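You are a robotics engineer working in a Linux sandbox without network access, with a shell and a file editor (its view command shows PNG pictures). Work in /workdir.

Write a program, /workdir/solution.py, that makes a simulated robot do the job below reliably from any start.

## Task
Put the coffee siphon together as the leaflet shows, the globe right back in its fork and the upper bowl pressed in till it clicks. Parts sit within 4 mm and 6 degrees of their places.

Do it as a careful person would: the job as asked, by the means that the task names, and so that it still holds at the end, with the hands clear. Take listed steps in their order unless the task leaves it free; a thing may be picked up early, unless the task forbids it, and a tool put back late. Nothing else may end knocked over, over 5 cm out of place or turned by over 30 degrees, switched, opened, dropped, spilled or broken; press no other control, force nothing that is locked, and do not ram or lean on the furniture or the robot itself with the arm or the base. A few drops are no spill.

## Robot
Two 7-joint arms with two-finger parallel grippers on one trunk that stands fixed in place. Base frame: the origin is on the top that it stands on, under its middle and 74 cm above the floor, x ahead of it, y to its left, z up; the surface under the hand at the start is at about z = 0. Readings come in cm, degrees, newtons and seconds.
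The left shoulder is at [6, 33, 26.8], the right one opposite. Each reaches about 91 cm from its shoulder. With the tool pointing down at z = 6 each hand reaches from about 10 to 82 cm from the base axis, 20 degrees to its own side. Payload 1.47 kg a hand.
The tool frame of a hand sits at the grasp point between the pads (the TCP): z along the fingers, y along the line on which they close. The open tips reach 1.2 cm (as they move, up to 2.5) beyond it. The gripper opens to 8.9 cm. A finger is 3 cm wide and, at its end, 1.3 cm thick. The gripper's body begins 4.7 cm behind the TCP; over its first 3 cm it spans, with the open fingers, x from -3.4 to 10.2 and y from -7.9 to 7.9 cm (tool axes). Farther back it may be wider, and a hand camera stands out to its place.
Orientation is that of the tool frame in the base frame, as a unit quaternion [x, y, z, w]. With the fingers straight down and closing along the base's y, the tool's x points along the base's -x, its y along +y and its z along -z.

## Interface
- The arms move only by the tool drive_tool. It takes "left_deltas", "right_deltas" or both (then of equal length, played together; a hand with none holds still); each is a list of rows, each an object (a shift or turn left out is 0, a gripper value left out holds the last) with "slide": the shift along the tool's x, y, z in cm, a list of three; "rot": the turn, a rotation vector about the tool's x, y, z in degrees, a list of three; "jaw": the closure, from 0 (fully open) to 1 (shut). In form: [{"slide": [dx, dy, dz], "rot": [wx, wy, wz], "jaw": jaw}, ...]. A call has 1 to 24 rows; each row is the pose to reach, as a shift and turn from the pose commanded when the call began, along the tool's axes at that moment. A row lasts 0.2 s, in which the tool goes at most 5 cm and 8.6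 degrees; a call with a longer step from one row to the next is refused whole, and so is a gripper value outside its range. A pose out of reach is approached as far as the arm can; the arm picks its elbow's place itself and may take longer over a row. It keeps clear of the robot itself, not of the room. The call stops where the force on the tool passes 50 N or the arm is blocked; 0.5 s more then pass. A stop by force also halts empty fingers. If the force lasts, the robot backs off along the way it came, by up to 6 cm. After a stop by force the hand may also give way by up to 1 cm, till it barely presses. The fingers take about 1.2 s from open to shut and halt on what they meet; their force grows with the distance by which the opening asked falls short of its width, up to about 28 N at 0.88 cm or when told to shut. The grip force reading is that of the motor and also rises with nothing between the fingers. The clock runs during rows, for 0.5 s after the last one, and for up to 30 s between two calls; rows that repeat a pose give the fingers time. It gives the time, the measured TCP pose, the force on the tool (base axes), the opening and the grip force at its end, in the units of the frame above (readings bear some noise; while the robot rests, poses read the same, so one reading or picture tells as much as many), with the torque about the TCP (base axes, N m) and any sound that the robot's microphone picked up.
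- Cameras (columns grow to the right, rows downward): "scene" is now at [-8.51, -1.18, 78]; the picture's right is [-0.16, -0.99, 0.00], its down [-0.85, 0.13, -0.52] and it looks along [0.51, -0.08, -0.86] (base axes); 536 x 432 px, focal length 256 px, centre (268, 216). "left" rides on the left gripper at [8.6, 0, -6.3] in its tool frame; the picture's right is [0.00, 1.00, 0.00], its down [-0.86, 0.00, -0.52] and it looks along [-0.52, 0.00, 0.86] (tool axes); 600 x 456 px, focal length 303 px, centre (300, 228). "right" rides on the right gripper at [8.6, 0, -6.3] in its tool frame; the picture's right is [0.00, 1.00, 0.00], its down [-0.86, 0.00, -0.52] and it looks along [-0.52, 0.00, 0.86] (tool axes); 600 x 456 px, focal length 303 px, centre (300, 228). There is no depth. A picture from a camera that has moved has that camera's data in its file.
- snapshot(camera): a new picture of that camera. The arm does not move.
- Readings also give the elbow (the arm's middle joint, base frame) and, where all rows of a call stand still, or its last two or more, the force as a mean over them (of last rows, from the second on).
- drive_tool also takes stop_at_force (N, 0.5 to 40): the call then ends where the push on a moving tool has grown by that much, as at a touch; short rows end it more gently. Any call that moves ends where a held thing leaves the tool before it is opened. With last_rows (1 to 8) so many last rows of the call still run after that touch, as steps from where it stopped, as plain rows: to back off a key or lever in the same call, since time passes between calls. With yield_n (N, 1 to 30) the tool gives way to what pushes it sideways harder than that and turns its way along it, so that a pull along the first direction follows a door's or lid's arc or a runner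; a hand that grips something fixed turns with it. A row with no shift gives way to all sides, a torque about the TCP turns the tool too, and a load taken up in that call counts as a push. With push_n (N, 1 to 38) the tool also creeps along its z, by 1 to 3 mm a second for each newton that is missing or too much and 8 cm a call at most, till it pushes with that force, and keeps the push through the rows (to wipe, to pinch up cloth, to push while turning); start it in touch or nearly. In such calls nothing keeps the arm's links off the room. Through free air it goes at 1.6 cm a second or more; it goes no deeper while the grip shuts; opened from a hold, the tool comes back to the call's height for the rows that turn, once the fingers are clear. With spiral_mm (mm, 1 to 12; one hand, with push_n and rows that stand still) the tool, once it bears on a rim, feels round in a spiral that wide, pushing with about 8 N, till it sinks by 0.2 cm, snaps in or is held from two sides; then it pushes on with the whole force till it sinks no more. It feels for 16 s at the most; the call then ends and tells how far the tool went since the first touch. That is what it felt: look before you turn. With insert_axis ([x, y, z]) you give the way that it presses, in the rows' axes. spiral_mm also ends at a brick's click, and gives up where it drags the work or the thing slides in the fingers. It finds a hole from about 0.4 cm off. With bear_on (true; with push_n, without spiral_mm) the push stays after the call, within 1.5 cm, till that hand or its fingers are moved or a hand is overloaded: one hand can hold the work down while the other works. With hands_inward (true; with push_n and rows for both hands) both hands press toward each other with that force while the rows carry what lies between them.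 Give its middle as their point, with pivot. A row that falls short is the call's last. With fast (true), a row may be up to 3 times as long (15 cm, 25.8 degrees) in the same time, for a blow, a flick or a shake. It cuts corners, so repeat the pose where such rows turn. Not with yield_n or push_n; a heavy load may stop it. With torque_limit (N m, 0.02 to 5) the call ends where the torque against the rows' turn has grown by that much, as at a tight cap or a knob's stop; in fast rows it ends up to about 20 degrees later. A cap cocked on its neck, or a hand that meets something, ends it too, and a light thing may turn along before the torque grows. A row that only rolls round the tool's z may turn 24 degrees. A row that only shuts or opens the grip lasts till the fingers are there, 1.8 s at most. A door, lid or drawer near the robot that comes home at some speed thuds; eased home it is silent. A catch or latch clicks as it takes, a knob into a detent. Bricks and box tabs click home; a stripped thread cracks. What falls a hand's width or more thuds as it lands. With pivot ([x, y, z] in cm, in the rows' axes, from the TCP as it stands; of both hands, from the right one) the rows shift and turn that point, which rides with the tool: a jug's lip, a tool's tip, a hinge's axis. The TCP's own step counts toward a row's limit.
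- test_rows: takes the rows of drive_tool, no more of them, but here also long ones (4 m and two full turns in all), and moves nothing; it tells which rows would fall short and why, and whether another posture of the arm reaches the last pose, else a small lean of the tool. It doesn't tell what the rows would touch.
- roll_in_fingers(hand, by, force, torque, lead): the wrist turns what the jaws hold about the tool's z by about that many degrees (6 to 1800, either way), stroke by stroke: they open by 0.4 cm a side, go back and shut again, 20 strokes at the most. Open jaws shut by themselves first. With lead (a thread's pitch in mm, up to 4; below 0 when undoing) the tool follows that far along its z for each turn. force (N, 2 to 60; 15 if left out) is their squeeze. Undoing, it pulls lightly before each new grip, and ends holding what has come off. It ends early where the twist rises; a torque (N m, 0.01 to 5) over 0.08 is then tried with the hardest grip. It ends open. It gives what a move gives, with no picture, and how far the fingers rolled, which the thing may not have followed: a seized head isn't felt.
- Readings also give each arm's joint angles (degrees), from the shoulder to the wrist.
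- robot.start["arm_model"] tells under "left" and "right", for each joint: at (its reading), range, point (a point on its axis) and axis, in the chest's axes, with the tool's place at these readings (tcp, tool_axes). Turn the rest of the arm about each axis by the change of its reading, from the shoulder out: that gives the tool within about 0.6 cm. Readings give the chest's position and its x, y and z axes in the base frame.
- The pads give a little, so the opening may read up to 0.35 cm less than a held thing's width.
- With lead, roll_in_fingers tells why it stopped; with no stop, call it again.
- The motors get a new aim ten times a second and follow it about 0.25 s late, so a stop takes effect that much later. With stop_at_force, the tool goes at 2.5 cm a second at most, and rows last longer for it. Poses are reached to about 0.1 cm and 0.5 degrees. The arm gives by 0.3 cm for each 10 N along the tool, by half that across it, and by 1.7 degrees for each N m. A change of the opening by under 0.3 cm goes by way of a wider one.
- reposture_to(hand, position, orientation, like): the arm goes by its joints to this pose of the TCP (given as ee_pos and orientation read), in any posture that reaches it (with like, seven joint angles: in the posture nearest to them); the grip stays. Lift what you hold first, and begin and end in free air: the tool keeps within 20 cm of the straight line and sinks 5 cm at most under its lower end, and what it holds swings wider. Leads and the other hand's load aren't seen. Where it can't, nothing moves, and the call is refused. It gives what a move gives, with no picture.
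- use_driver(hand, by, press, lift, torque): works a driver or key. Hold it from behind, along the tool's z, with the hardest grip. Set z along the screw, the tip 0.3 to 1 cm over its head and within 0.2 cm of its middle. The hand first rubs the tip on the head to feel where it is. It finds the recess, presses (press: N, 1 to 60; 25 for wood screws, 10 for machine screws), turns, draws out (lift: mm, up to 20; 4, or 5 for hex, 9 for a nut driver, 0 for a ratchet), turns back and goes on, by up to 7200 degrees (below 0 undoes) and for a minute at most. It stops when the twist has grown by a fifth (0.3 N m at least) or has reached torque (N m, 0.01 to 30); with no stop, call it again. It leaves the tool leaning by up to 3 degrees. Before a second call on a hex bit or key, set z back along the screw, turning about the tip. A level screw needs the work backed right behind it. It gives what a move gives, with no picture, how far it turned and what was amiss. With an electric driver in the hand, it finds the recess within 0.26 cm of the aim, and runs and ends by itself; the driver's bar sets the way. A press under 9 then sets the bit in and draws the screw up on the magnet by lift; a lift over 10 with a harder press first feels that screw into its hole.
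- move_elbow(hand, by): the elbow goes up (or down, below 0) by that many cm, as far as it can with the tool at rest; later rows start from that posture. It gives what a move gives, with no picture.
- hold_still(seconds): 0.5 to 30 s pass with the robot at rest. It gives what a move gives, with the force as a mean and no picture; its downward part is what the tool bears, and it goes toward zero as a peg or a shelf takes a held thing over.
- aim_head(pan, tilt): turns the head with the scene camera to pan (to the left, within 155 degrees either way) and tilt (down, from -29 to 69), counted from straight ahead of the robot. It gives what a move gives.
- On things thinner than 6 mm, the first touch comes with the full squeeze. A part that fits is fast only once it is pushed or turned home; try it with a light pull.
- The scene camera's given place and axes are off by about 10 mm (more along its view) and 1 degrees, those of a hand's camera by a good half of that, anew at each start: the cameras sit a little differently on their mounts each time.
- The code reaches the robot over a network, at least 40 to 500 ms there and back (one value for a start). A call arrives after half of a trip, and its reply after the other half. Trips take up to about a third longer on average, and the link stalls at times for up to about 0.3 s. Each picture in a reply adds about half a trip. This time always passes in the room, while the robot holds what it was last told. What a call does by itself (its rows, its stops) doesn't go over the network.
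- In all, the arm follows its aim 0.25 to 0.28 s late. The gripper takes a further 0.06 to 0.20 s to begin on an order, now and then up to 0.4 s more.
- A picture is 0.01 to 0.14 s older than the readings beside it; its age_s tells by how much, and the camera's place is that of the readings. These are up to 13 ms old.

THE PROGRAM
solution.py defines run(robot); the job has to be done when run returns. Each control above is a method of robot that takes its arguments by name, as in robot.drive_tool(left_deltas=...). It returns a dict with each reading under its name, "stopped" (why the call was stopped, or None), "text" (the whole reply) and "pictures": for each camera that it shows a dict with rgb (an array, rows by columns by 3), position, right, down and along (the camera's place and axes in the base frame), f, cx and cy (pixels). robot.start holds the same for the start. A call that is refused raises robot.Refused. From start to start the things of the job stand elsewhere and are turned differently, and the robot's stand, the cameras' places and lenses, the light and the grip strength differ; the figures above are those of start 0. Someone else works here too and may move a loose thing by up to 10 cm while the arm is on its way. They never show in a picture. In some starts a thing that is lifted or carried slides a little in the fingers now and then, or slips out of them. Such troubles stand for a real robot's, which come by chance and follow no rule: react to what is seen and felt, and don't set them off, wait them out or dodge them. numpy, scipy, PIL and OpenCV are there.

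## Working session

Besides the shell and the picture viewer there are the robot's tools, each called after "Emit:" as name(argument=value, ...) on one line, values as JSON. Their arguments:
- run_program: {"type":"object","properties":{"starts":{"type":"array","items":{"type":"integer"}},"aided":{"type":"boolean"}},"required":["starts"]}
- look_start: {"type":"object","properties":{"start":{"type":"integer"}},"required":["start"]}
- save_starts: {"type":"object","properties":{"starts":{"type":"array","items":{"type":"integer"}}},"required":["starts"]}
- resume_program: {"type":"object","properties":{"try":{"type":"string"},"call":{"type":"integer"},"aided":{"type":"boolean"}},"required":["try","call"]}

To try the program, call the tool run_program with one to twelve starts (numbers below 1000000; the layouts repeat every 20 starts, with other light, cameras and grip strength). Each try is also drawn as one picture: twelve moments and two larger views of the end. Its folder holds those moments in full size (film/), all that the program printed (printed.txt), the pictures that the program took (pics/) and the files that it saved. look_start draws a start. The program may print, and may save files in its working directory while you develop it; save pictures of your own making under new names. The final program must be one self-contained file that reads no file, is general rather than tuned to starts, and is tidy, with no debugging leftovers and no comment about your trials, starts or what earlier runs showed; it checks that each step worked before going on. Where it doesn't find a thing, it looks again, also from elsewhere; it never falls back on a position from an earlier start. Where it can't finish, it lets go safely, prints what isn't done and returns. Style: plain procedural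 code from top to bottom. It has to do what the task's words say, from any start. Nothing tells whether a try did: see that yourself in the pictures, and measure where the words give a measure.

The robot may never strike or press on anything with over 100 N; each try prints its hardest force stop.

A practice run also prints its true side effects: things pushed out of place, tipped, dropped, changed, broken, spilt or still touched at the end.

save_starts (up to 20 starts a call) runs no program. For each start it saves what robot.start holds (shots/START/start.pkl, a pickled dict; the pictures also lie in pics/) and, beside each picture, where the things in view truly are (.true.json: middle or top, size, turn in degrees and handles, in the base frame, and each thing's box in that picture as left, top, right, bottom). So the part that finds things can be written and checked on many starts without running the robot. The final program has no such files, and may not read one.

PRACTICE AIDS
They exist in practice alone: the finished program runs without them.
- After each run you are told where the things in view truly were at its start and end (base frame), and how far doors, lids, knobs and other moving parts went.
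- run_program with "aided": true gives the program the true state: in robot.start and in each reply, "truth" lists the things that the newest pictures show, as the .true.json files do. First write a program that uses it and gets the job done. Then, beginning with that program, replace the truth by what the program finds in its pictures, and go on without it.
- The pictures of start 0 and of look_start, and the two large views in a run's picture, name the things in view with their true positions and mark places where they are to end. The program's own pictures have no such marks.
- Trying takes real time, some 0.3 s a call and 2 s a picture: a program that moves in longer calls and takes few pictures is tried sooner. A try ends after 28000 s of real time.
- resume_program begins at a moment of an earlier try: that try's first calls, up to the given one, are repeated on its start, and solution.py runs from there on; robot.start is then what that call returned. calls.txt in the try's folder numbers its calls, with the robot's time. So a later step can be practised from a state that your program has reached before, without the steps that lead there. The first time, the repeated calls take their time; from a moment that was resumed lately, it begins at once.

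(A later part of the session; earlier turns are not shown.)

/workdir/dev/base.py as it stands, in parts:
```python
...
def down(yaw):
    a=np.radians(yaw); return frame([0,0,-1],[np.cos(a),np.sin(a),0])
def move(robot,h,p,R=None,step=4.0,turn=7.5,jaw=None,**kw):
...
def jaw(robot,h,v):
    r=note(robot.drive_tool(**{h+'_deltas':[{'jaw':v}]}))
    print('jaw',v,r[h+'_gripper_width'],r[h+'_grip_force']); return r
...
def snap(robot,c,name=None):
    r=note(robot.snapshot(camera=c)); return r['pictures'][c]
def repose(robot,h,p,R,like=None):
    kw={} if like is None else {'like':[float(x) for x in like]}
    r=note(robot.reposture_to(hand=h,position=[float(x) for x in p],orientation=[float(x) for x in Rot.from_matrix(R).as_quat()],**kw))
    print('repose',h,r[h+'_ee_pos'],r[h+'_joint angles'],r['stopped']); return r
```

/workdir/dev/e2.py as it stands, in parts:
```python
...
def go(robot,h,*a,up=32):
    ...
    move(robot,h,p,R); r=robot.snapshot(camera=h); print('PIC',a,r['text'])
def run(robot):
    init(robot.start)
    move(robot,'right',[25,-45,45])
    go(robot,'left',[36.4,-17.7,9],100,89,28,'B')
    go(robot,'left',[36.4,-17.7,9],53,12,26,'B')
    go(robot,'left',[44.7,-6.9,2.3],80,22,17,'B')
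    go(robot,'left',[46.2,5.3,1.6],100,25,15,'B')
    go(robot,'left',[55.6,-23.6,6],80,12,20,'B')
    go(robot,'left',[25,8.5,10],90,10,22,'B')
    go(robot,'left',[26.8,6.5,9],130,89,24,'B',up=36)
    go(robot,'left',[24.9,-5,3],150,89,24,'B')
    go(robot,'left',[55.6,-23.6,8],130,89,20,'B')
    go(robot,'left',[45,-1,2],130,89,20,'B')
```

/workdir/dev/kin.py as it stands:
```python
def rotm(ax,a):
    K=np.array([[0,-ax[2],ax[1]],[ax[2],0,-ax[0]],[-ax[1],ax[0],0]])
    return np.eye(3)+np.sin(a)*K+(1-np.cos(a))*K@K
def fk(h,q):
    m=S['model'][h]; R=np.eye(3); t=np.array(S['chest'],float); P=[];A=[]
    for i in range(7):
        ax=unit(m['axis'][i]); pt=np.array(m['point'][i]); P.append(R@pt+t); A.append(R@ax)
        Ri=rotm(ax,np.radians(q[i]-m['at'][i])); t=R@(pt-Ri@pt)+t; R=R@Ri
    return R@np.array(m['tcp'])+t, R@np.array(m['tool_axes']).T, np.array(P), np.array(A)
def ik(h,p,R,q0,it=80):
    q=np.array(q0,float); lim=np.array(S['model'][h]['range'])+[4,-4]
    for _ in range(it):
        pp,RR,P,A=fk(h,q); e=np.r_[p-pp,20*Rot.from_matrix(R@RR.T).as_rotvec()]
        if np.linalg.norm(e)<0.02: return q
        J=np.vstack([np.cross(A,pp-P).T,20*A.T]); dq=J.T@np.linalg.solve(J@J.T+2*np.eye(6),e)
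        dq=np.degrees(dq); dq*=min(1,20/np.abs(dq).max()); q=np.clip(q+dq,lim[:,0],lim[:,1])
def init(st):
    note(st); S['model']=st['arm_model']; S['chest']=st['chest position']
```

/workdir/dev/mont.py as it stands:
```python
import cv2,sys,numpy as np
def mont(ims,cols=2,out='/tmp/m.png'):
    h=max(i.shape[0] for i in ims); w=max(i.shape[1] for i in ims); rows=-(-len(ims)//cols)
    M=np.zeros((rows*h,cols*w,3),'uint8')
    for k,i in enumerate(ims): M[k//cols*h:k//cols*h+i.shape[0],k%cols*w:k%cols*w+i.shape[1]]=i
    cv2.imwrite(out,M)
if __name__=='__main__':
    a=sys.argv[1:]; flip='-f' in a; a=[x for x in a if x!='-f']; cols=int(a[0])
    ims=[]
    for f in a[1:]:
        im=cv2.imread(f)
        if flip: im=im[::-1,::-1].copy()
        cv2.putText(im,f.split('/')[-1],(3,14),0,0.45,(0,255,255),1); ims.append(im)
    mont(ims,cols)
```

View /tmp/m.png

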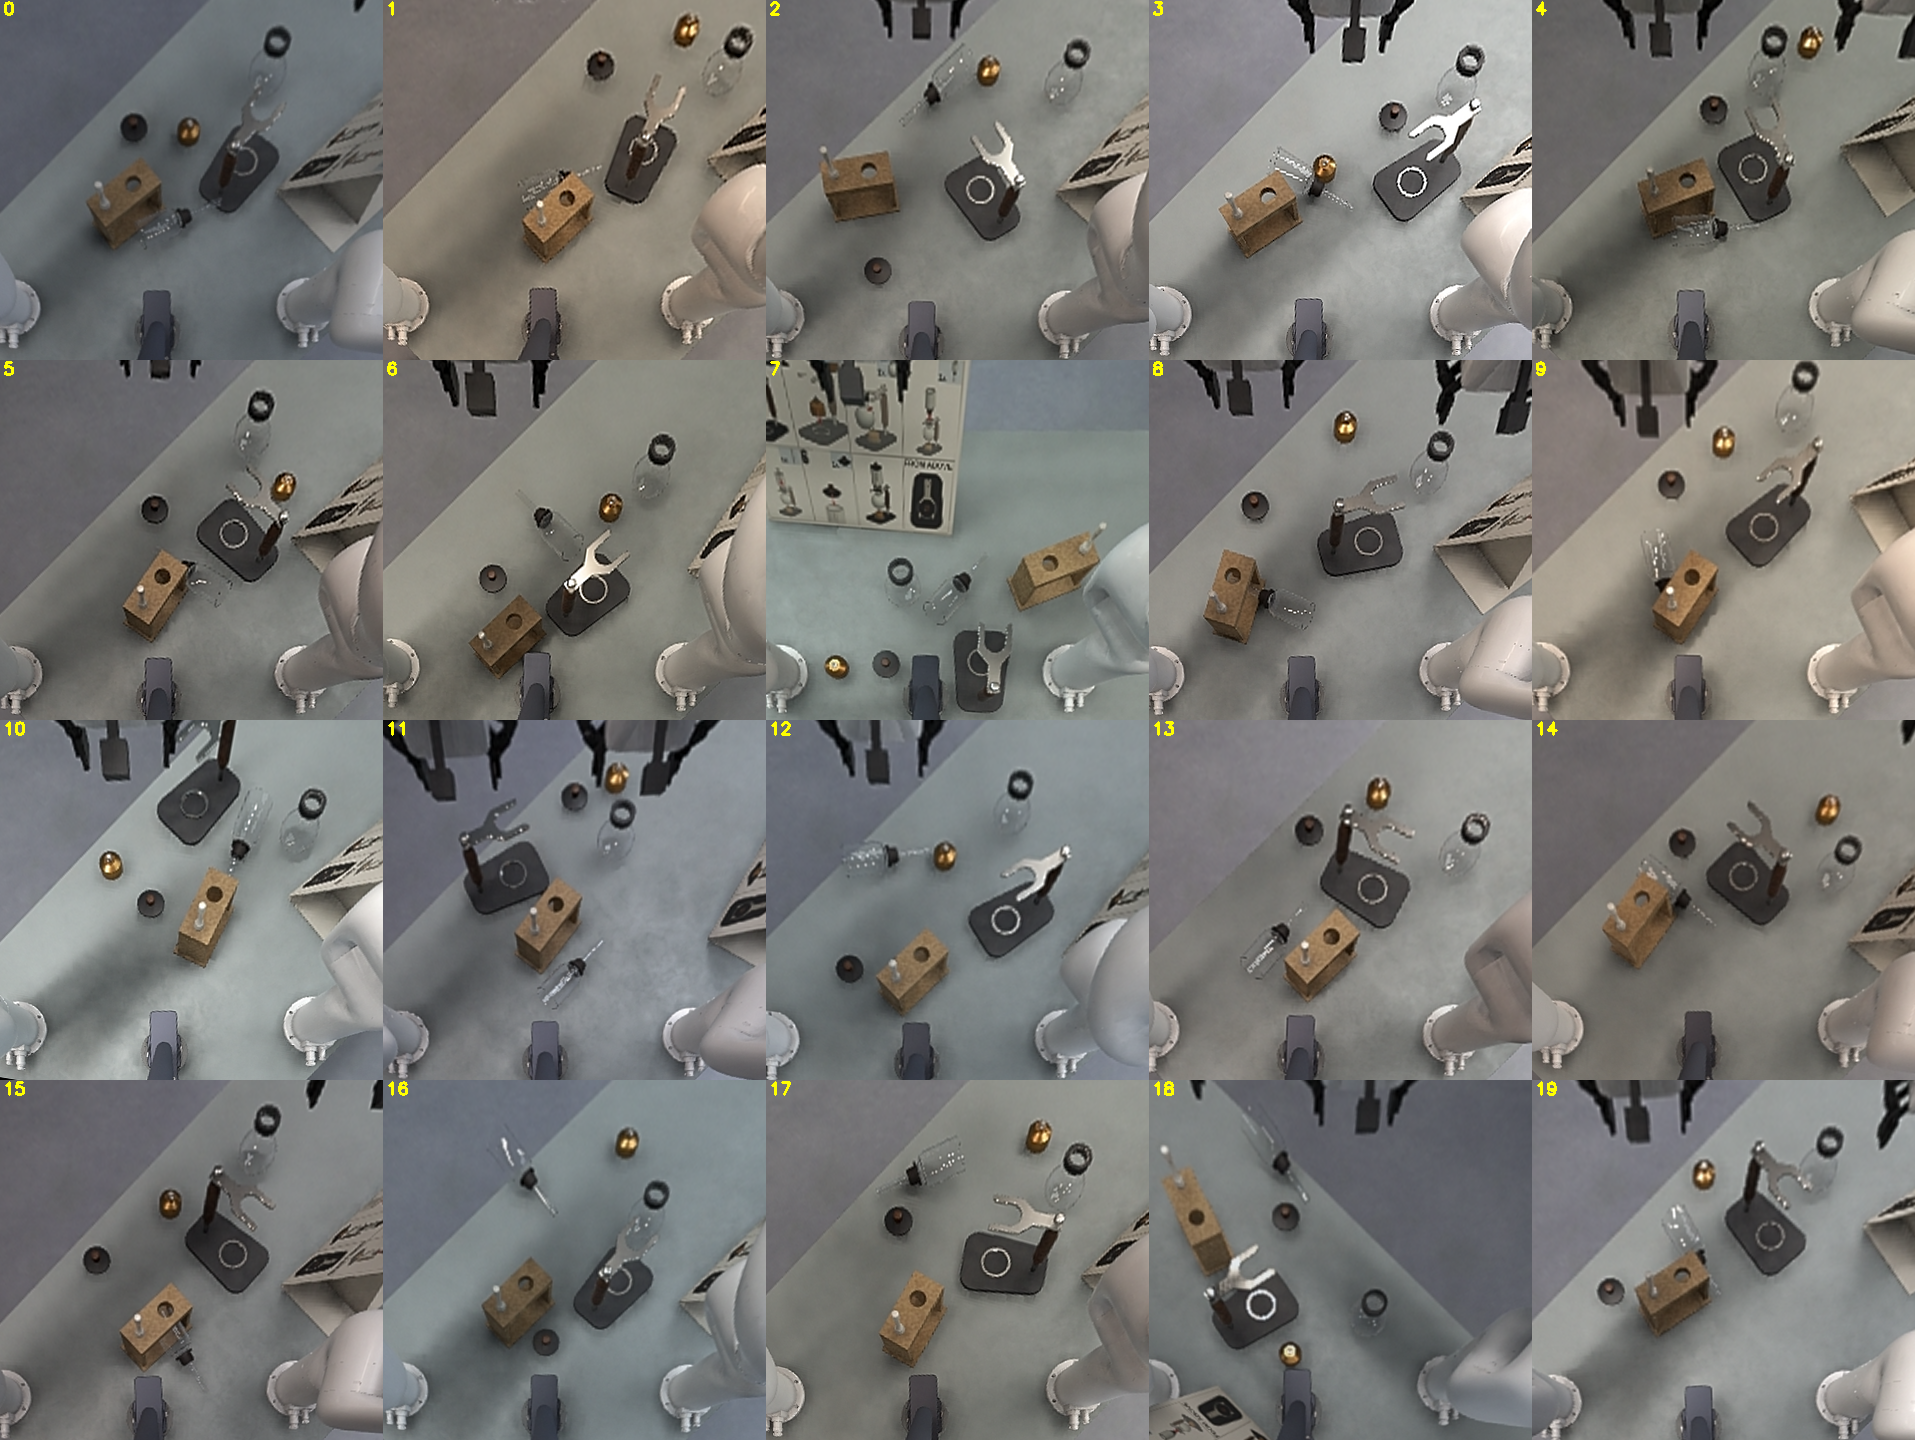

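```bash
cd /workdir; cat > dev/meas.py <<'E'
import sys; sys.path.insert(0,'/workdir/dev')
from mont import mont
import cv2,json,numpy as np
def load(f):
    p={k:(np.array(v) if isinstance(v,list) else v) for k,v in json.load(open(f[:-4]+'.json')).items()}
    p['rgb']=cv2.imread(f)[...,::-1].copy(); return p
def plane(p,o,ex,ey,xr,yr,s=50,gain=1.5,grid=True):
    xs=np.arange(xr[0],xr[1],1/s); ys=np.arange(yr[1],yr[0],-1/s); X,Y=np.meshgrid(xs,ys)
    D=np.array(o)+X[...,None]*np.array(ex)+Y[...,None]*np.array(ey)-p['position']; w=D@p['along']
    u=p['cx']+p['f']*(D@p['right'])/w; v=p['cy']+p['f']*(D@p['down'])/w
    im=cv2.remap(p['rgb'][...,::-1],u.astype('f4')-.5,v.astype('f4')-.5,cv2.INTER_CUBIC)
    im=(255*np.clip(im/255*gain,0,1)**0.75).astype('uint8')
    if grid:
        ov=im.copy()
        for x in range(int(np.ceil(xr[0])),int(xr[1])+1):
            c=int((x-xr[0])*s); cv2.line(ov,(c,0),(c,9999),(0,255,255),1); cv2.putText(im,str(x),(c+2,12),0,.4,(0,255,255)); cv2.putText(ov,str(x),(c+2,12),0,.4,(0,255,255))
        for y in range(int(np.ceil(yr[0])),int(yr[1])+1):
            c=int((yr[1]-y)*s); cv2.line(ov,(0,c),(9999,c),(0,255,255),1); cv2.putText(im,str(y),(2,c-2),0,.4,(0,255,255)); cv2.putText(ov,str(y),(2,c-2),0,.4,(0,255,255))
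        im=cv2.addWeighted(im,.75,ov,.25,0)
    return im
def side(p,c,xr,yr,**k):
    d=np.array([c[0],c[1],0])-p['position']; d[2]=0; d/=np.linalg.norm(d); return plane(p,[c[0],c[1],0],[d[1],-d[0],0],[0,0,1],xr,yr,**k)
E
python3 - <<'E'
import sys; sys.path.insert(0,'/workdir/dev')
from meas import *
D='/workdir/runs/005_start0/pics/'
a=np.radians(143)
ims=[plane(load(D+'007_left.png'),[36.4,-17.7,0],[np.cos(a),np.sin(a),0],[0,0,1],(-10,10),(-2,19),s=40),
side(load(D+'022_left.png'),[55.6,-23.6],(-6,6),(-1,13),s=60)]
mont(ims,2)
E
```

```text
(no output)
```

View /tmp/m.png

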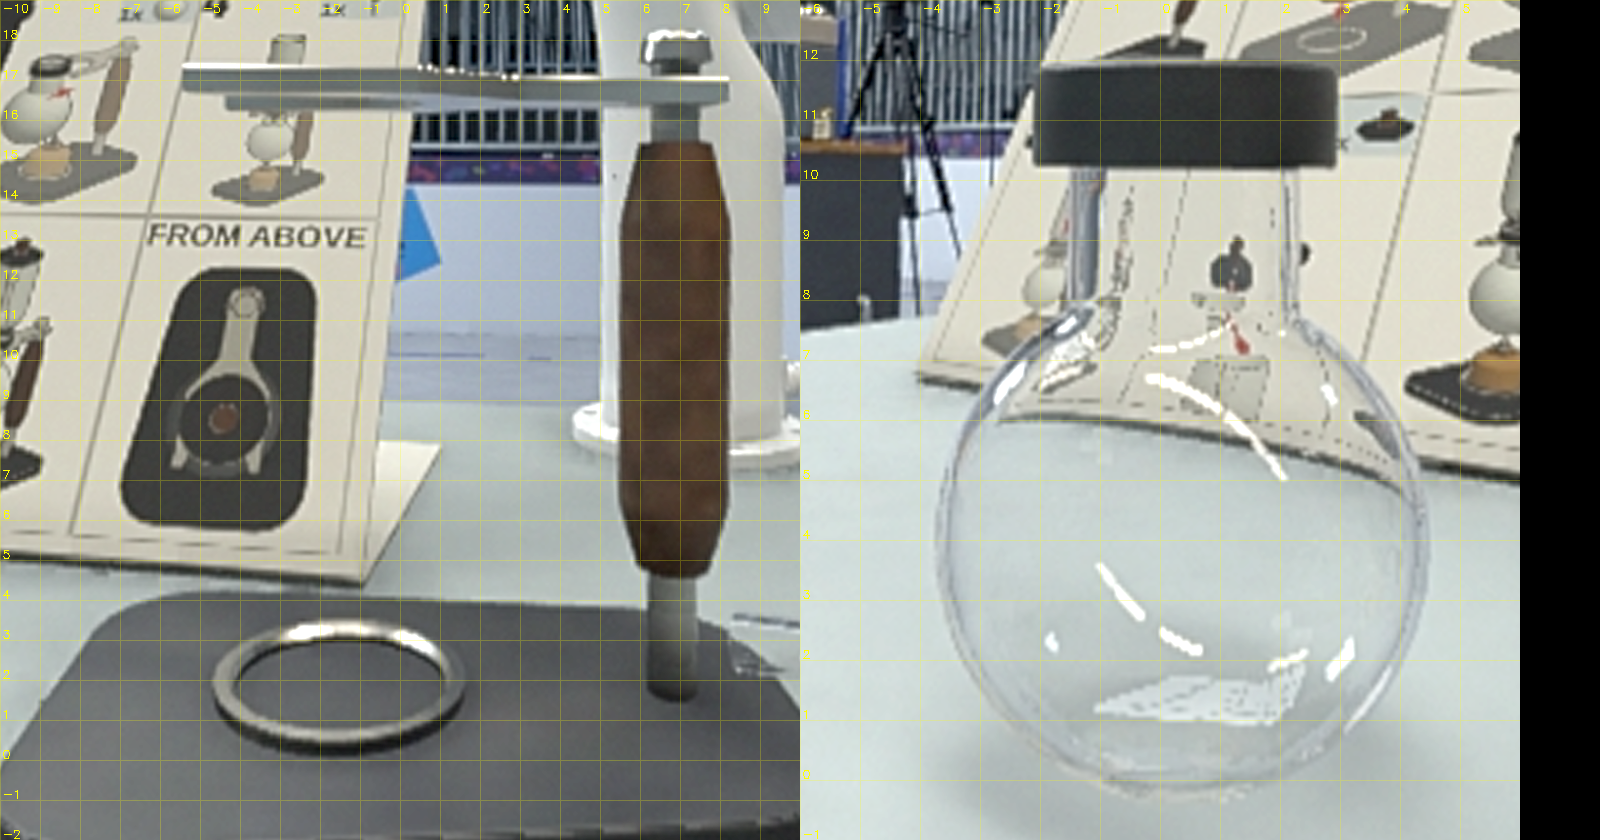

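```bash
cd /workdir; python3 - <<'E'
s=open('dev/e2.py').read()
s=s[:s.index('def run')]
open('dev/e2lib.py','w').write(s)
open('dev/e3.py','w').write('''
def run(robot):
    init(robot.start)
    move(robot,'left',[35,30,40])
    go(robot,'right',[30.5,-16.2,16],180,89,20,'B',up=36)
    go(robot,'right',[30.5,-16.2,10],180,60,30,'B',up=36)
    go(robot,'right',[30.5,-16.2,10],-90,60,26,'B',up=36)
    go(robot,'right',[44,-22.3,11],180,89,16,'B',up=36)
    go(robot,'right',[62.8,-18.5,2],180,89,16,'B',up=36)
    go(robot,'right',[53.8,4.2,2.5],-140,89,20,'B',up=36)
    go(robot,'right',[53.8,4.2,2.5],-60,25,20,'B',up=36)
    move(robot,'right',[50,-15,40])
    repose(robot,'right',[45,-15,30],down(180))
    go(robot,'left',[45,-15,42],90,0,35,'B',up=40)
    jaw(robot,'right',1); snap(robot,'left'); snap(robot,'right')
    move(robot,'right',[45,-15,30],down(90)); snap(robot,'left')
    jaw(robot,'right',0.35); snap(robot,'left'); snap(robot,'right')
    jaw(robot,'right',0); snap(robot,'left')
    move(robot,'right',[45,-15,30],down(180))
    move(robot,'right',[45,-15,30],down(270)); snap(robot,'left')
''')
E
cat dev/base.py dev/kin.py dev/e2lib.py dev/e3.py > solution.py
```

```text
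(no output)
```

Emit:
run_program(starts=[16], aided=true)

```text
start 16: the program ran to its end; ended at 72 s after 38 calls; force stops 0; side effects: siphon leaflet is still touched; picture: runs/006_start16/film.png
truly, at the start (base frame, cm): siphon stand middle [29.5, -15.3, 8.9], turned 49.0 degrees; spirit burner middle [62.8, -18.5, 2.3], turned -177.0 degrees; glass globe middle [44.0, -22.3, 5.6], turned 133.0 degrees; filter rod middle [20.9, 8.8, 12.1], turned 135.0 degrees; siphon lid middle [17.2, -0.4, 1.6], turned -135.0 degrees; upper bowl middle [53.8, 4.2, 2.5], turned 133.0 degrees; leaflet middle [35.1, -52.6, 13.3], turned 135.0 degrees; wooden bowl rest middle [24.0, 5.7, 5.2], turned 135.0 degrees
truly, at the end (base frame, cm): siphon stand middle [29.5, -15.3, 8.9], turned 49.0 degrees; spirit burner middle [62.8, -18.5, 2.3], turned -177.0 degrees; glass globe middle [44.0, -22.3, 5.6], turned 133.0 degrees; filter rod middle [20.9, 8.8, 12.1], turned 135.0 degrees; siphon lid middle [17.2, -0.4, 1.6], turned -135.0 degrees; upper bowl middle [53.8, 4.2, 2.5], turned 133.0 degrees; wooden bowl rest middle [24.0, 5.7, 5.2], turned 135.0 degrees; leaflet middle [35.2, -52.5, 13.3], turned 135.0 degrees
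80.6, 38.8, 137.8, 41.9, 114.6, 163.8]
PIC ([30.5, -16.2, 10], 180, 60, 30, 'B') taken
right at [ 23.78 -16.44  36.15] err [-0.05 -0.12  0.15] 0.2 F [0.0, -0.6, 0.4] q [-50.6, -76.3, 33.4, 125.8, 38.4, 122.4, 160.4]
repose right [30.57, -20.74, 35.96] [-47.3, -61.2, 37.2, 125.6, 32.5, 106.2, 73.0] None
right at [ 30.48 -20.87  26.09] err [-0.02 -0.13  0.05] 0.2 F [0.7, -0.7, 0.5] q [-43.9, -68.1, 44.8, 142.1, 40.0, 96.0, 71.7]
PIC ([30.5, -16.2, 10], -90, 60, 26, 'B') taken
right at [ 30.25 -20.9   35.99] err [-0.23 -0.03 -0.01] 0.1 F [0.4, 0.0, 0.0] q [-46.7, -61.2, 36.8, 125.9, 32.1, 106.3, 73.3]
repose right [47.94, -22.34, 36.01] [-130.0, -67.8, 61.9, 61.2, 60.8, 151.5, 144.8] None
right at [ 47.99 -22.22  17.72] err [0.01 0.08 0.49] 0.2 F [0.5, -0.8, -0.2] q [-117.7, -90.1, 67.4, 90.4, 69.3, 138.1, 139.6]
PIC ([44, -22.3, 11], 180, 89, 16, 'B') taken
no ik [ 62.8 -18.5   2. ] 180 89
no ik [53.8  4.2  2.5] -140 89
right at [ 48.17 -22.23  35.57] err [ 0.18 -0.01 -0.43] 0.3 F [-0.2, -0.2, 0.6] q [-130.1, -68.3, 61.8, 61.4, 61.6, 151.4, 144.9]
repose right [57.51, -2.3, 36.03] [-132.1, -69.2, 64.8, 55.9, 123.3, 140.2, 71.9] None
stopped stopped in row 7 (right hand): the arm was blocked (upper arm on something outside); the commanded pose is now the measured one
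right at [57.7  -1.95 11.38] err [0.16 0.32 0.88] 0.5 F [-0.3, -0.1, -0.4] q [-117.2, -95.7, 72.7, 85.6, 125.4, 131.0, 53.1]
PIC ([53.8, 4.2, 2.5], -60, 25, 20, 'B') taken
right at [ 49.81 -14.96  39.88] err [-0.19  0.04 -0.12] 0.1 F [-0.2, 0.0, 1.0] q [-130.4, -71.2, 50.7, 78.5, 107.3, 160.6, 46.4]
repose right [45.01, -14.93, 30.0] [-57.8, 53.8, 115.0, 111.1, -47.2, 96.1, -116.2] None
repose left [45.03, 10.18, 46.08] [-47.4, -23.1, 38.7, 113.3, 71.9, 97.9, 79.7] None
left at [45.02 10.16 46.09] err [0.02 0.01 0.  ] 0.0 F [-0.3, 0.5, 0.0] q [-47.4, -23.1, 38.7, 113.3, 71.9, 97.9, 79.6]
PIC ([45, -15, 42], 90, 0, 35, 'B') taken
jaw 1 0.0 22.7
right at [ 45.07 -15.05  29.93] err [ 0.07 -0.05 -0.07] 0.4 F [-0.5, 0.4, 0.4] q [-70.5, 35.0, 113.7, 113.4, -32.1, 83.7, -38.2]
jaw 0.35 5.77 0.1
jaw 0 8.85 0.0
right at [ 44.9  -14.94  30.08] err [-0.1   0.06  0.08] 0.5 F [0.9, -0.1, -0.7] q [-57.8, 55.0, 115.7, 111.6, -47.9, 96.4, -115.4]
stopped stopped in row 12 (right hand): the arm was blocked (upper arm on something outside); the commanded pose is now the measured one
right at [ 44.93 -15.12  30.39] err [-0.07 -0.12  0.39] 18.8 F [-0.2, 1.0, -0.3] q [-44.6, 75.3, 124.1, 109.2, -63.1, 115.2, -176.0]
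```

```bash
cd /workdir; ls runs/006_start16/pics | grep png; python3 dev/mont.py 3 $(ls runs/006_start16/pics/*right.png | tail -n +2); cp /tmp/m.png /tmp/m1.png; python3 dev/mont.py 3 -f $(ls runs/006_start16/pics/*left.png | tail -n +2)
```

```text
000_left.png
000_right.png
000_scene.png
005_right.png
010_right.png
015_right.png
020_right.png
025_right.png
033_left.png
035_left.png
036_right.png
039_left.png
041_left.png
042_right.png
044_left.png
049_left.png
```

View /tmp/m1.png

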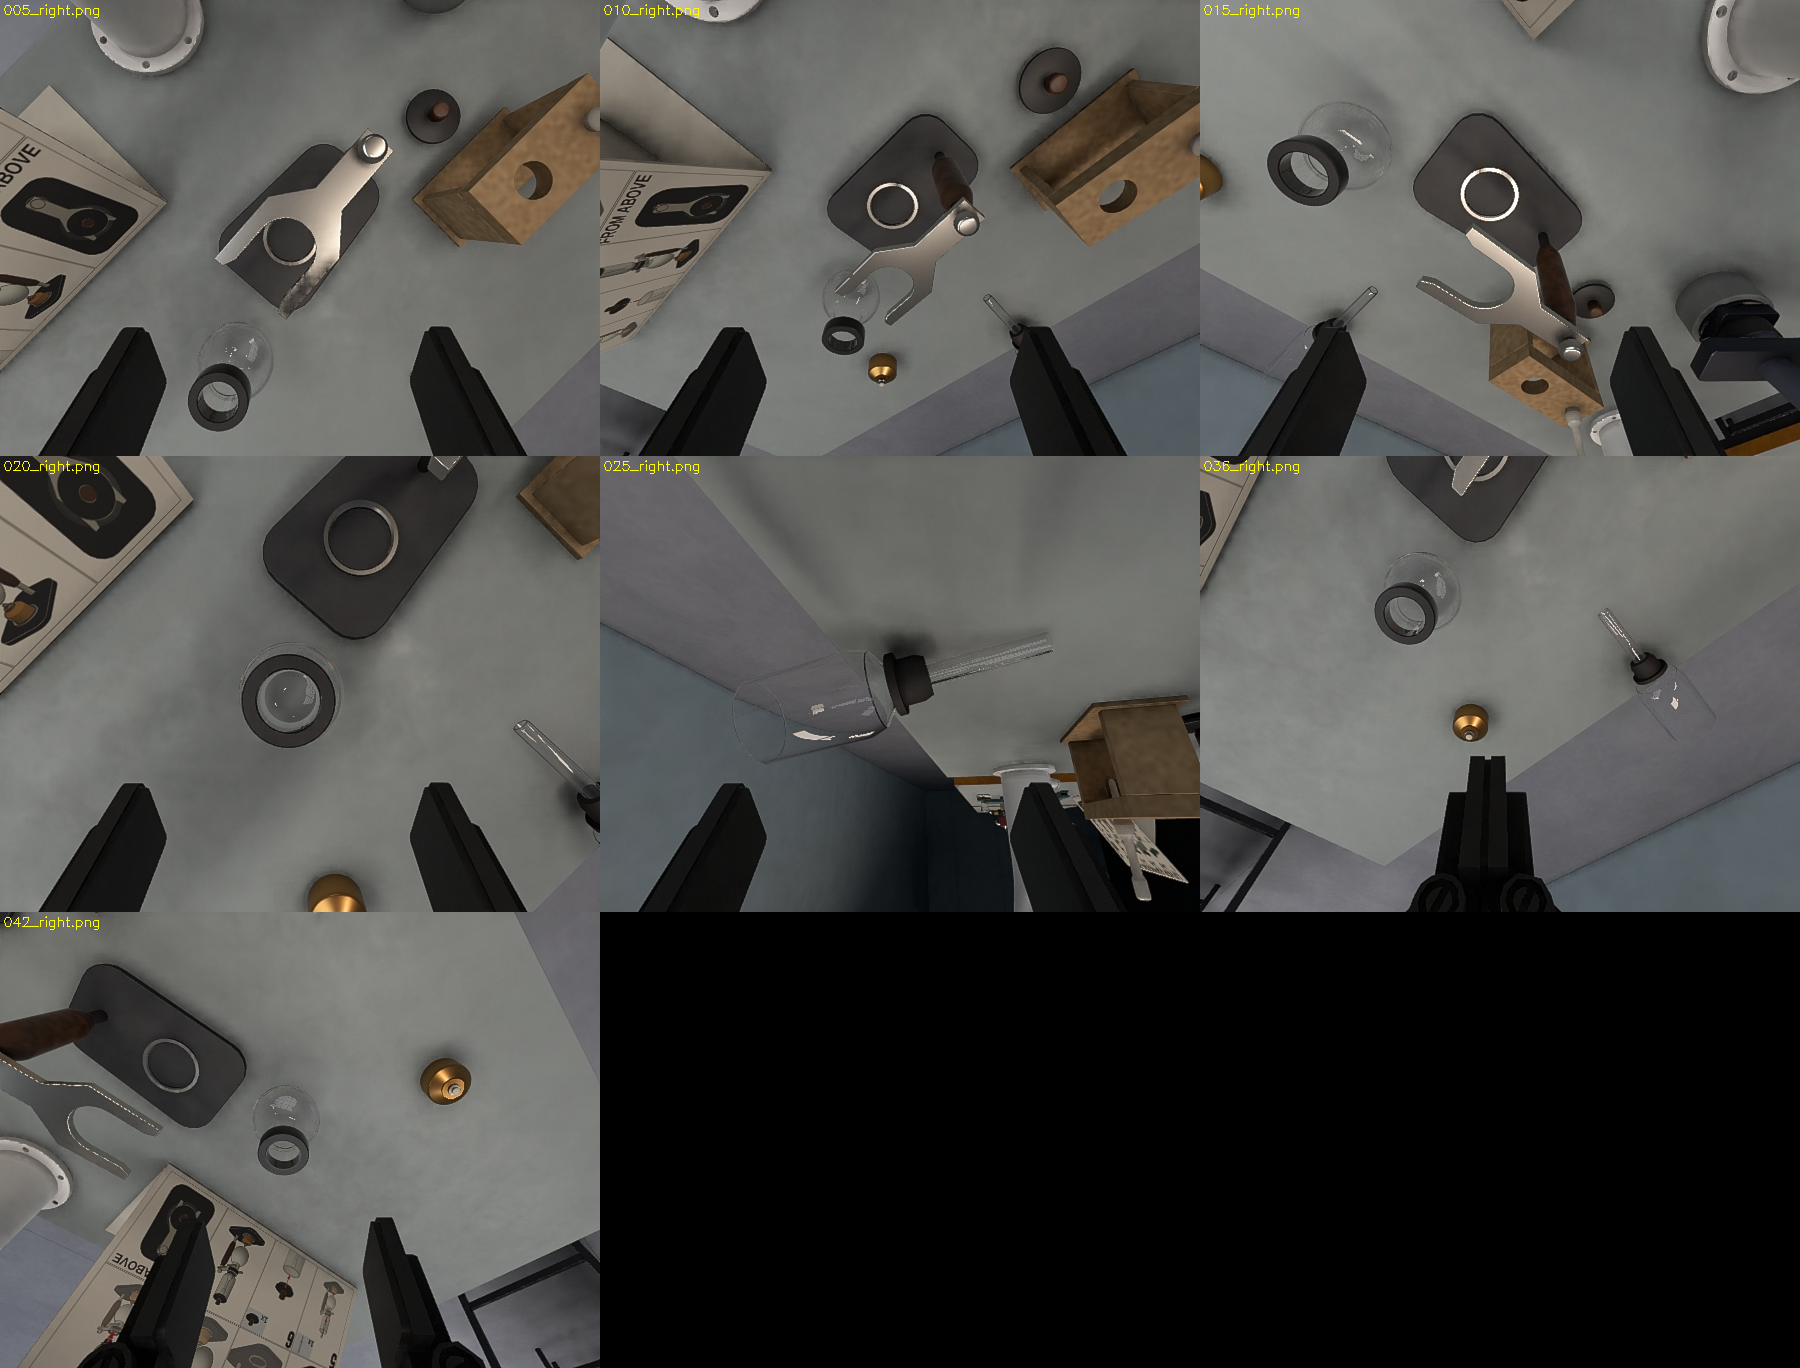

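View /tmp/m.png

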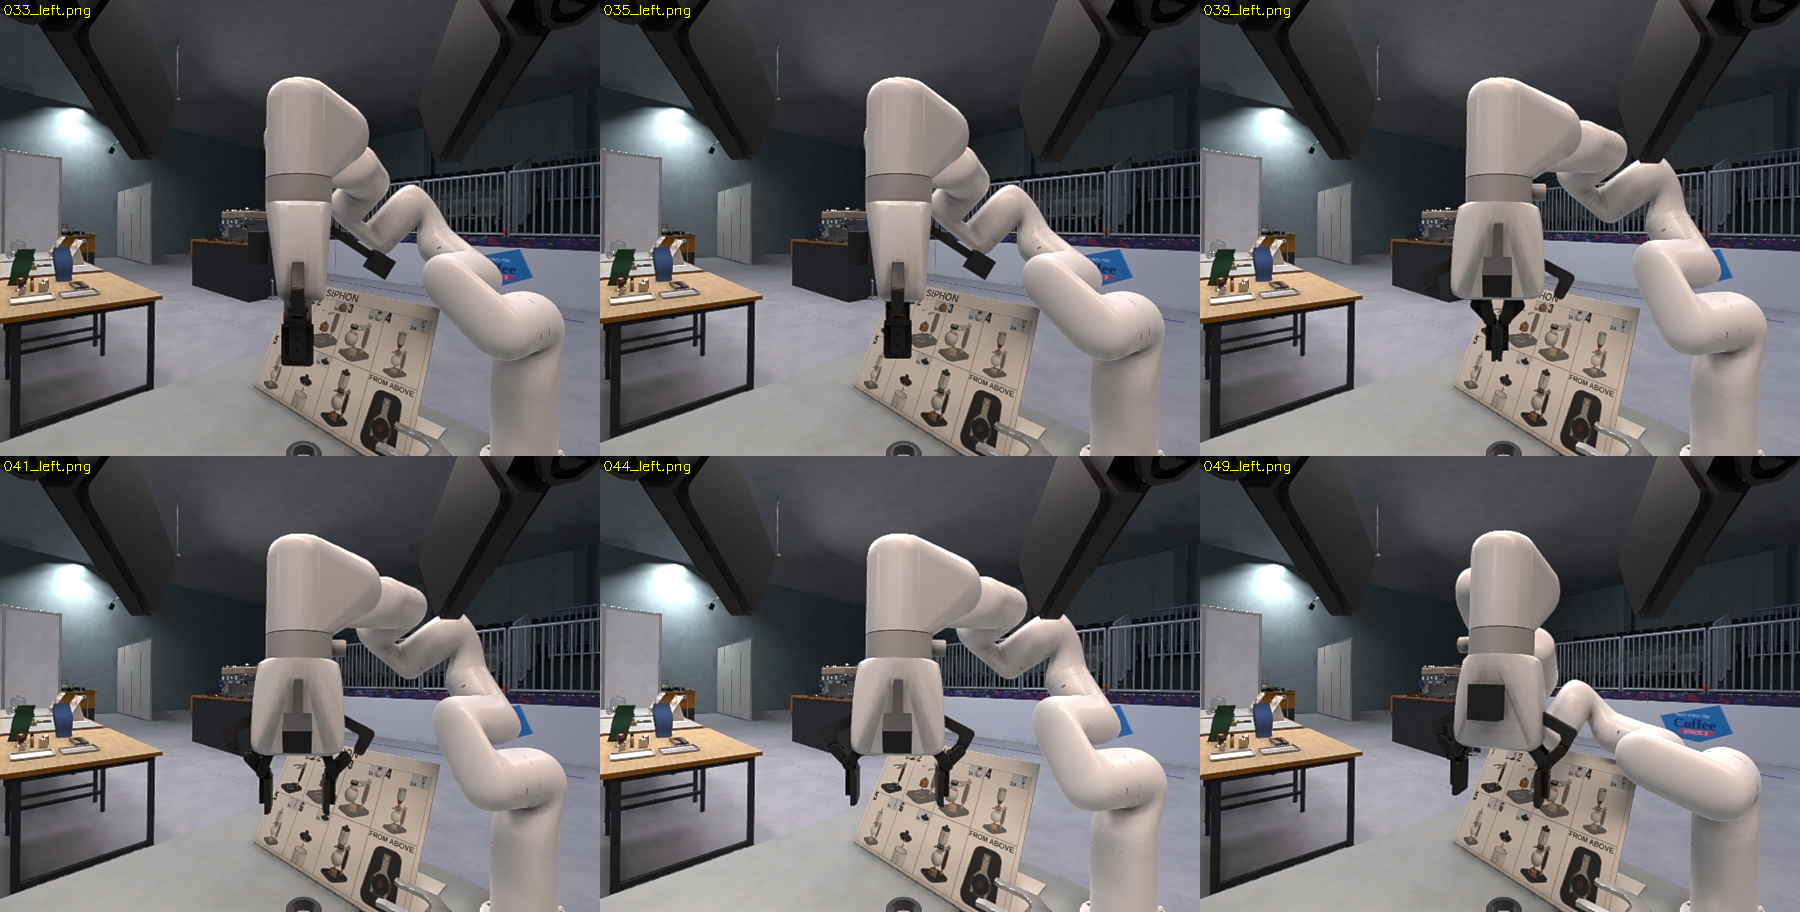

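```bash
cd /workdir; python3 - <<'E'
import sys; sys.path.insert(0,'/workdir/dev')
from meas import *
D='/workdir/runs/006_start16/pics/'
ims=[plane(load(D+f'0{n}_left.png'),[45,-15,30],[-1,0,0],[0,0,1],(-10,13),(-4,31),s=21,gain=1.6) for n in (33,39,41,44)]
mont(ims,4)
E
```

```text
(no output)
```

View /tmp/m.png

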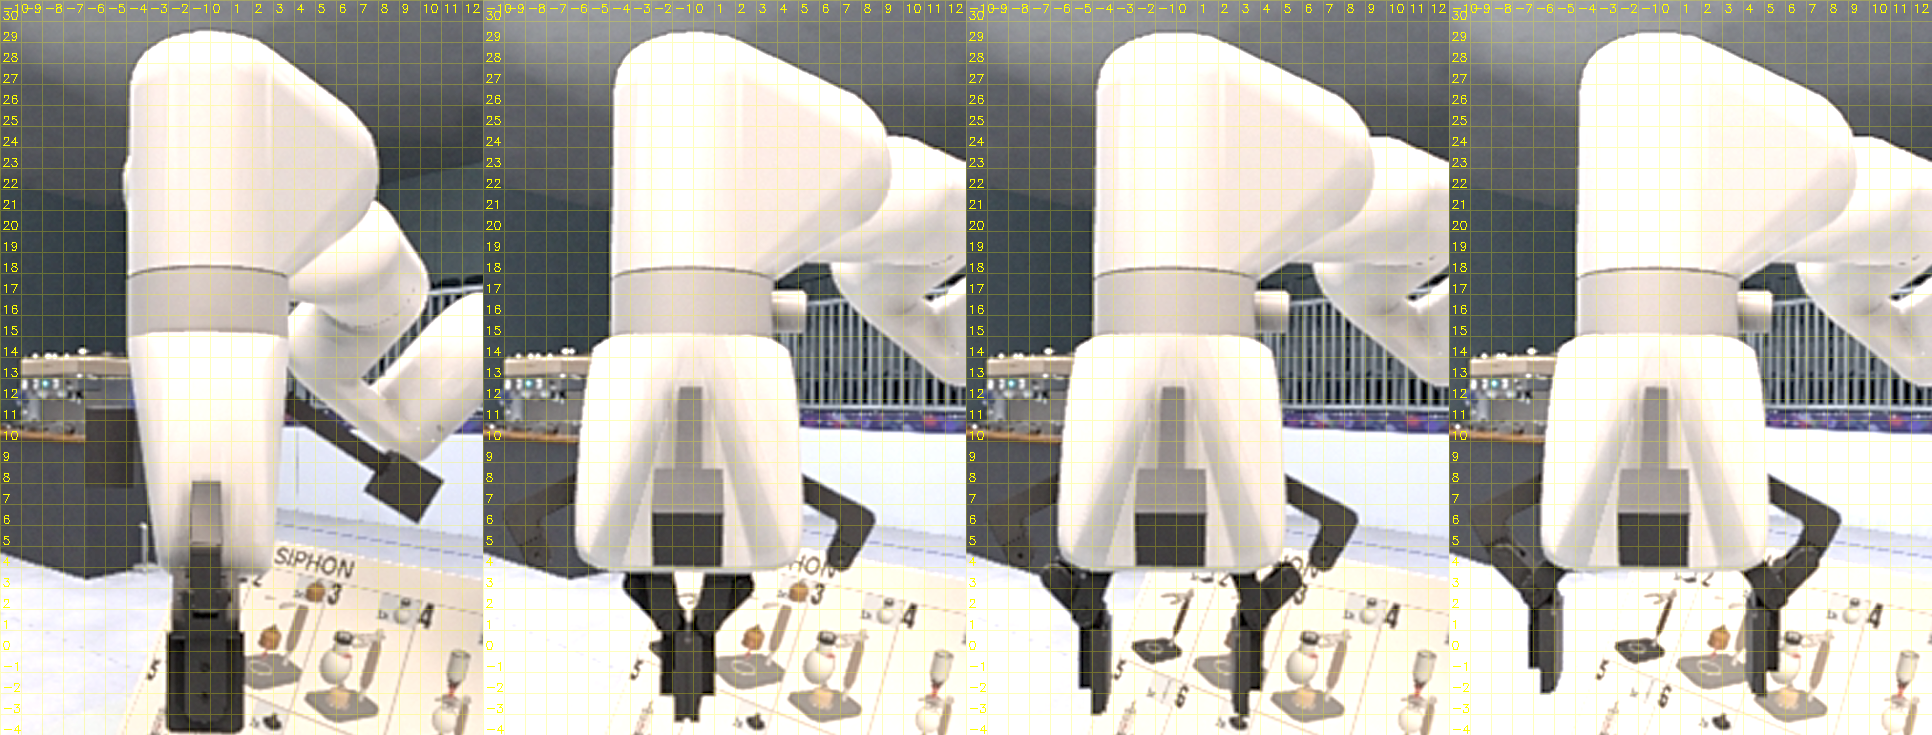

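```bash
cd /workdir; python3 - <<'E'
import sys; sys.path.insert(0,'/workdir/dev')
from meas import *
D='/workdir/runs/006_start16/pics/'
a=np.radians(49); ex=[np.cos(a),np.sin(a),0]; ey=[-np.sin(a),np.cos(a),0]
ims=[plane(load(D+'005_right.png'),[29.5,-15.3,16.5],ex,ey,(-7,7),(-10,10),s=42),
plane(load(D+'015_right.png'),[29.5,-15.3,16.5],ex,ey,(-7,7),(-10,10),s=42),
plane(load(D+'015_right.png'),[29.5,-15.3,1.4],ex,ey,(-7,7),(-10,10),s=42)]
mont(ims,3)
D='/workdir/runs/005_start0/pics/'
ims=[side(load(D+'012_left.png'),[44.7,-6.9],(-4,4),(-2,6),s=60),side(load(D+'017_left.png'),[46.2,5.3],(-4,4),(-2,6),s=60),side(load(D+'028_left.png'),[24,10.1],(-4,4),(9,19),s=60)]
mont(ims,3,'/tmp/m1.png')
E
```

```text
(no output)
```

View /tmp/m.png

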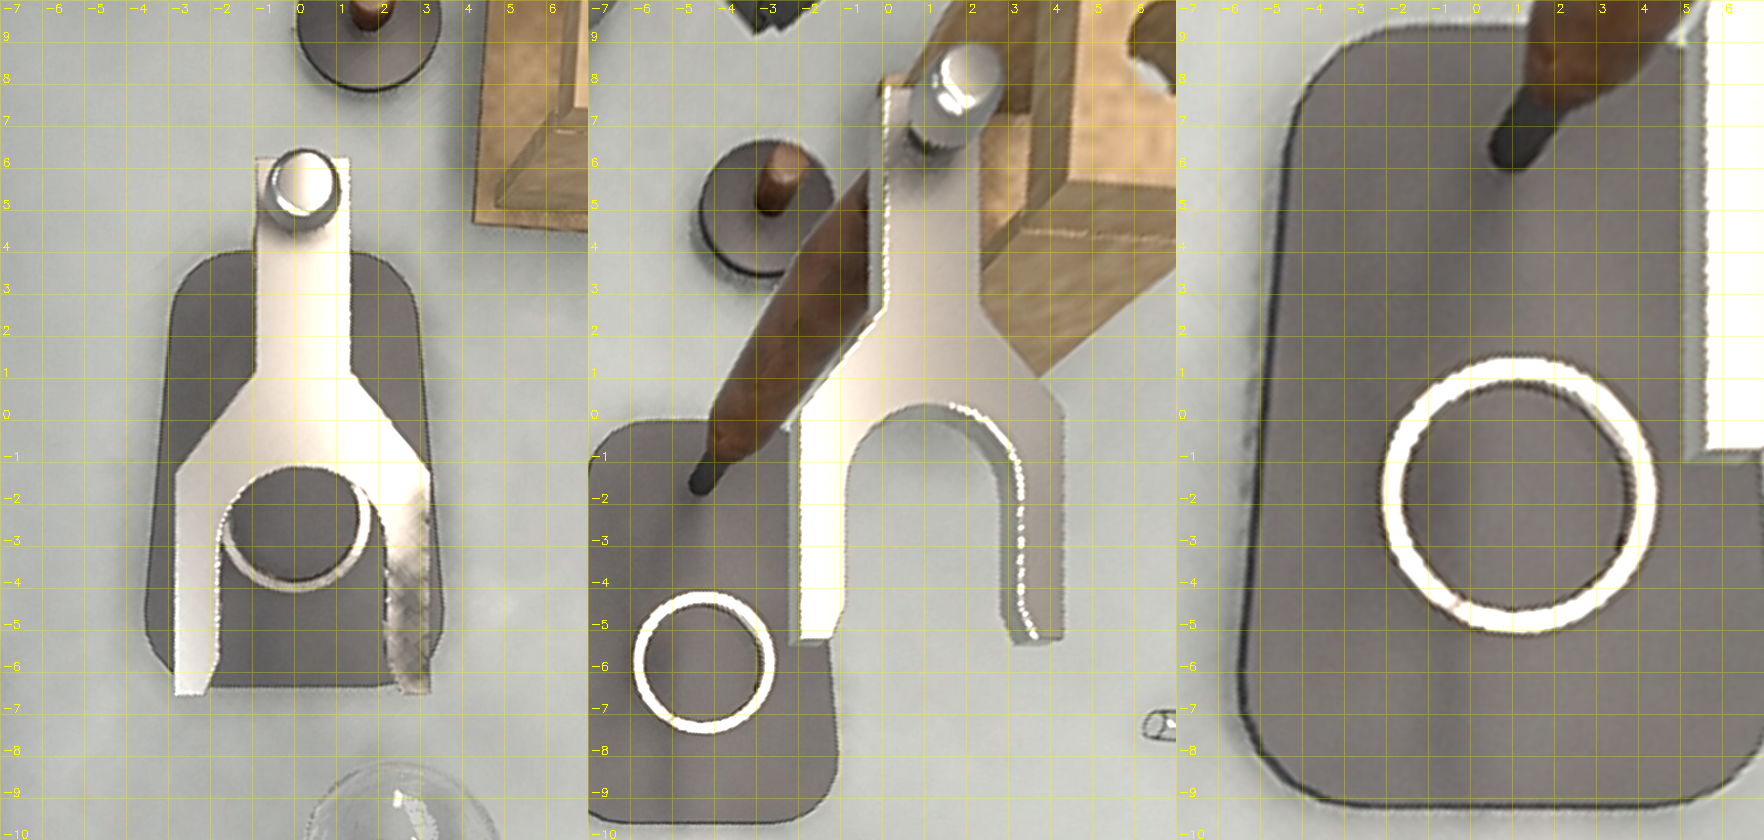

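View /tmp/m1.png

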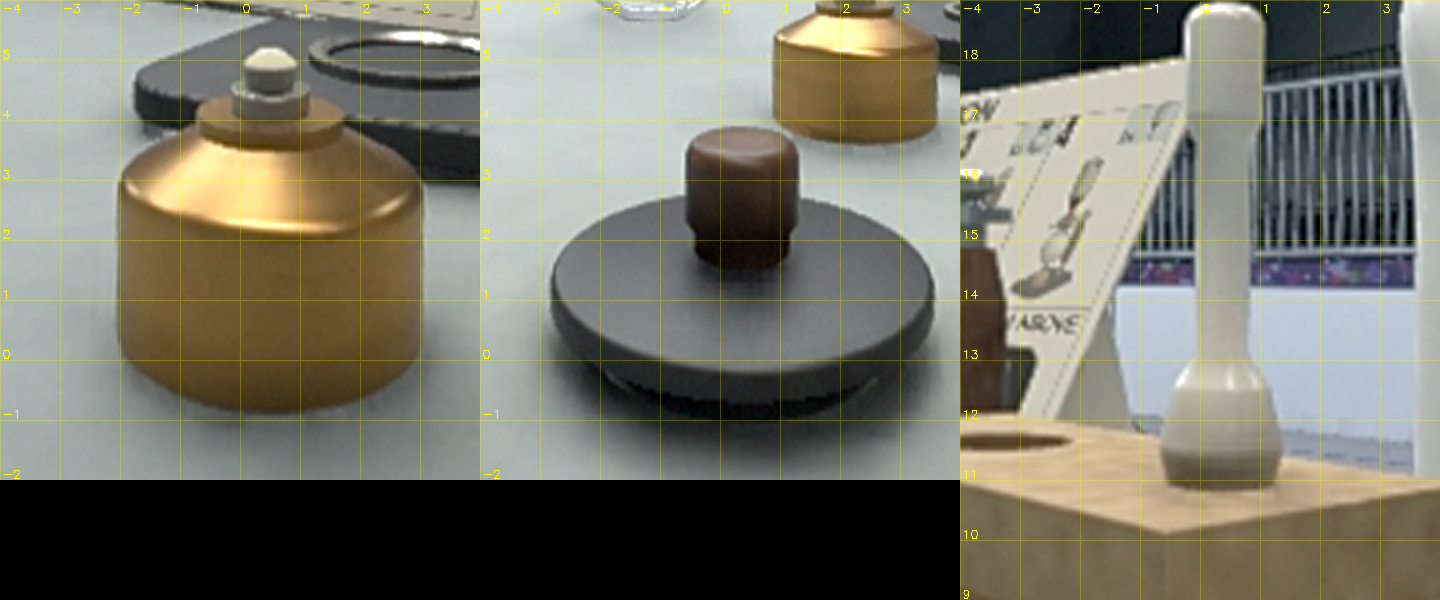

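```bash
cd /workdir; python3 - <<'E'
import sys; sys.path.insert(0,'/workdir/dev')
from meas import *
D='/workdir/runs/006_start16/pics/'
p=load(D+'025_right.png')
a,t=np.radians([37,79]); ax=np.array([np.cos(a)*np.sin(t),np.sin(a)*np.sin(t),np.cos(t)]); c=np.array([53.8,4.2,2.5])
e=np.cross(ax,c-p['position']); e/=np.linalg.norm(e)
i1=plane(p,c,ax,e,(-11,12),(-5,5),s=65,gain=1.7)
D='/workdir/runs/005_start0/pics/'
p=load(D+'037_left.png')
a,t=np.radians([120,86]); ax=np.array([np.cos(a)*np.sin(t),np.sin(a)*np.sin(t),np.cos(t)]); c=np.array([24.9,-5,2.8])
e=np.cross(ax,c-p['position']); e/=np.linalg.norm(e)
i2=plane(p,c,ax,e,(-11,12),(-5,5),s=65,gain=1.7)
mont([i1,i2],1)
a=np.radians(128); ex=[np.cos(a),np.sin(a),0]; ey=np.array([-np.sin(a),np.cos(a),0])
mont([plane(load(D+'033_left.png'),[26.8,6.5,10.4],ex,ey,(-9,9),(-5,5),s=42),plane(load(D+'037_left.png'),np.array([26.8,6.5,0])+3*ey,ex,[0,0,1],(-9,9),(-1,12),s=42)],2,'/tmp/m1.png')
E
```

```text
(no output)
```

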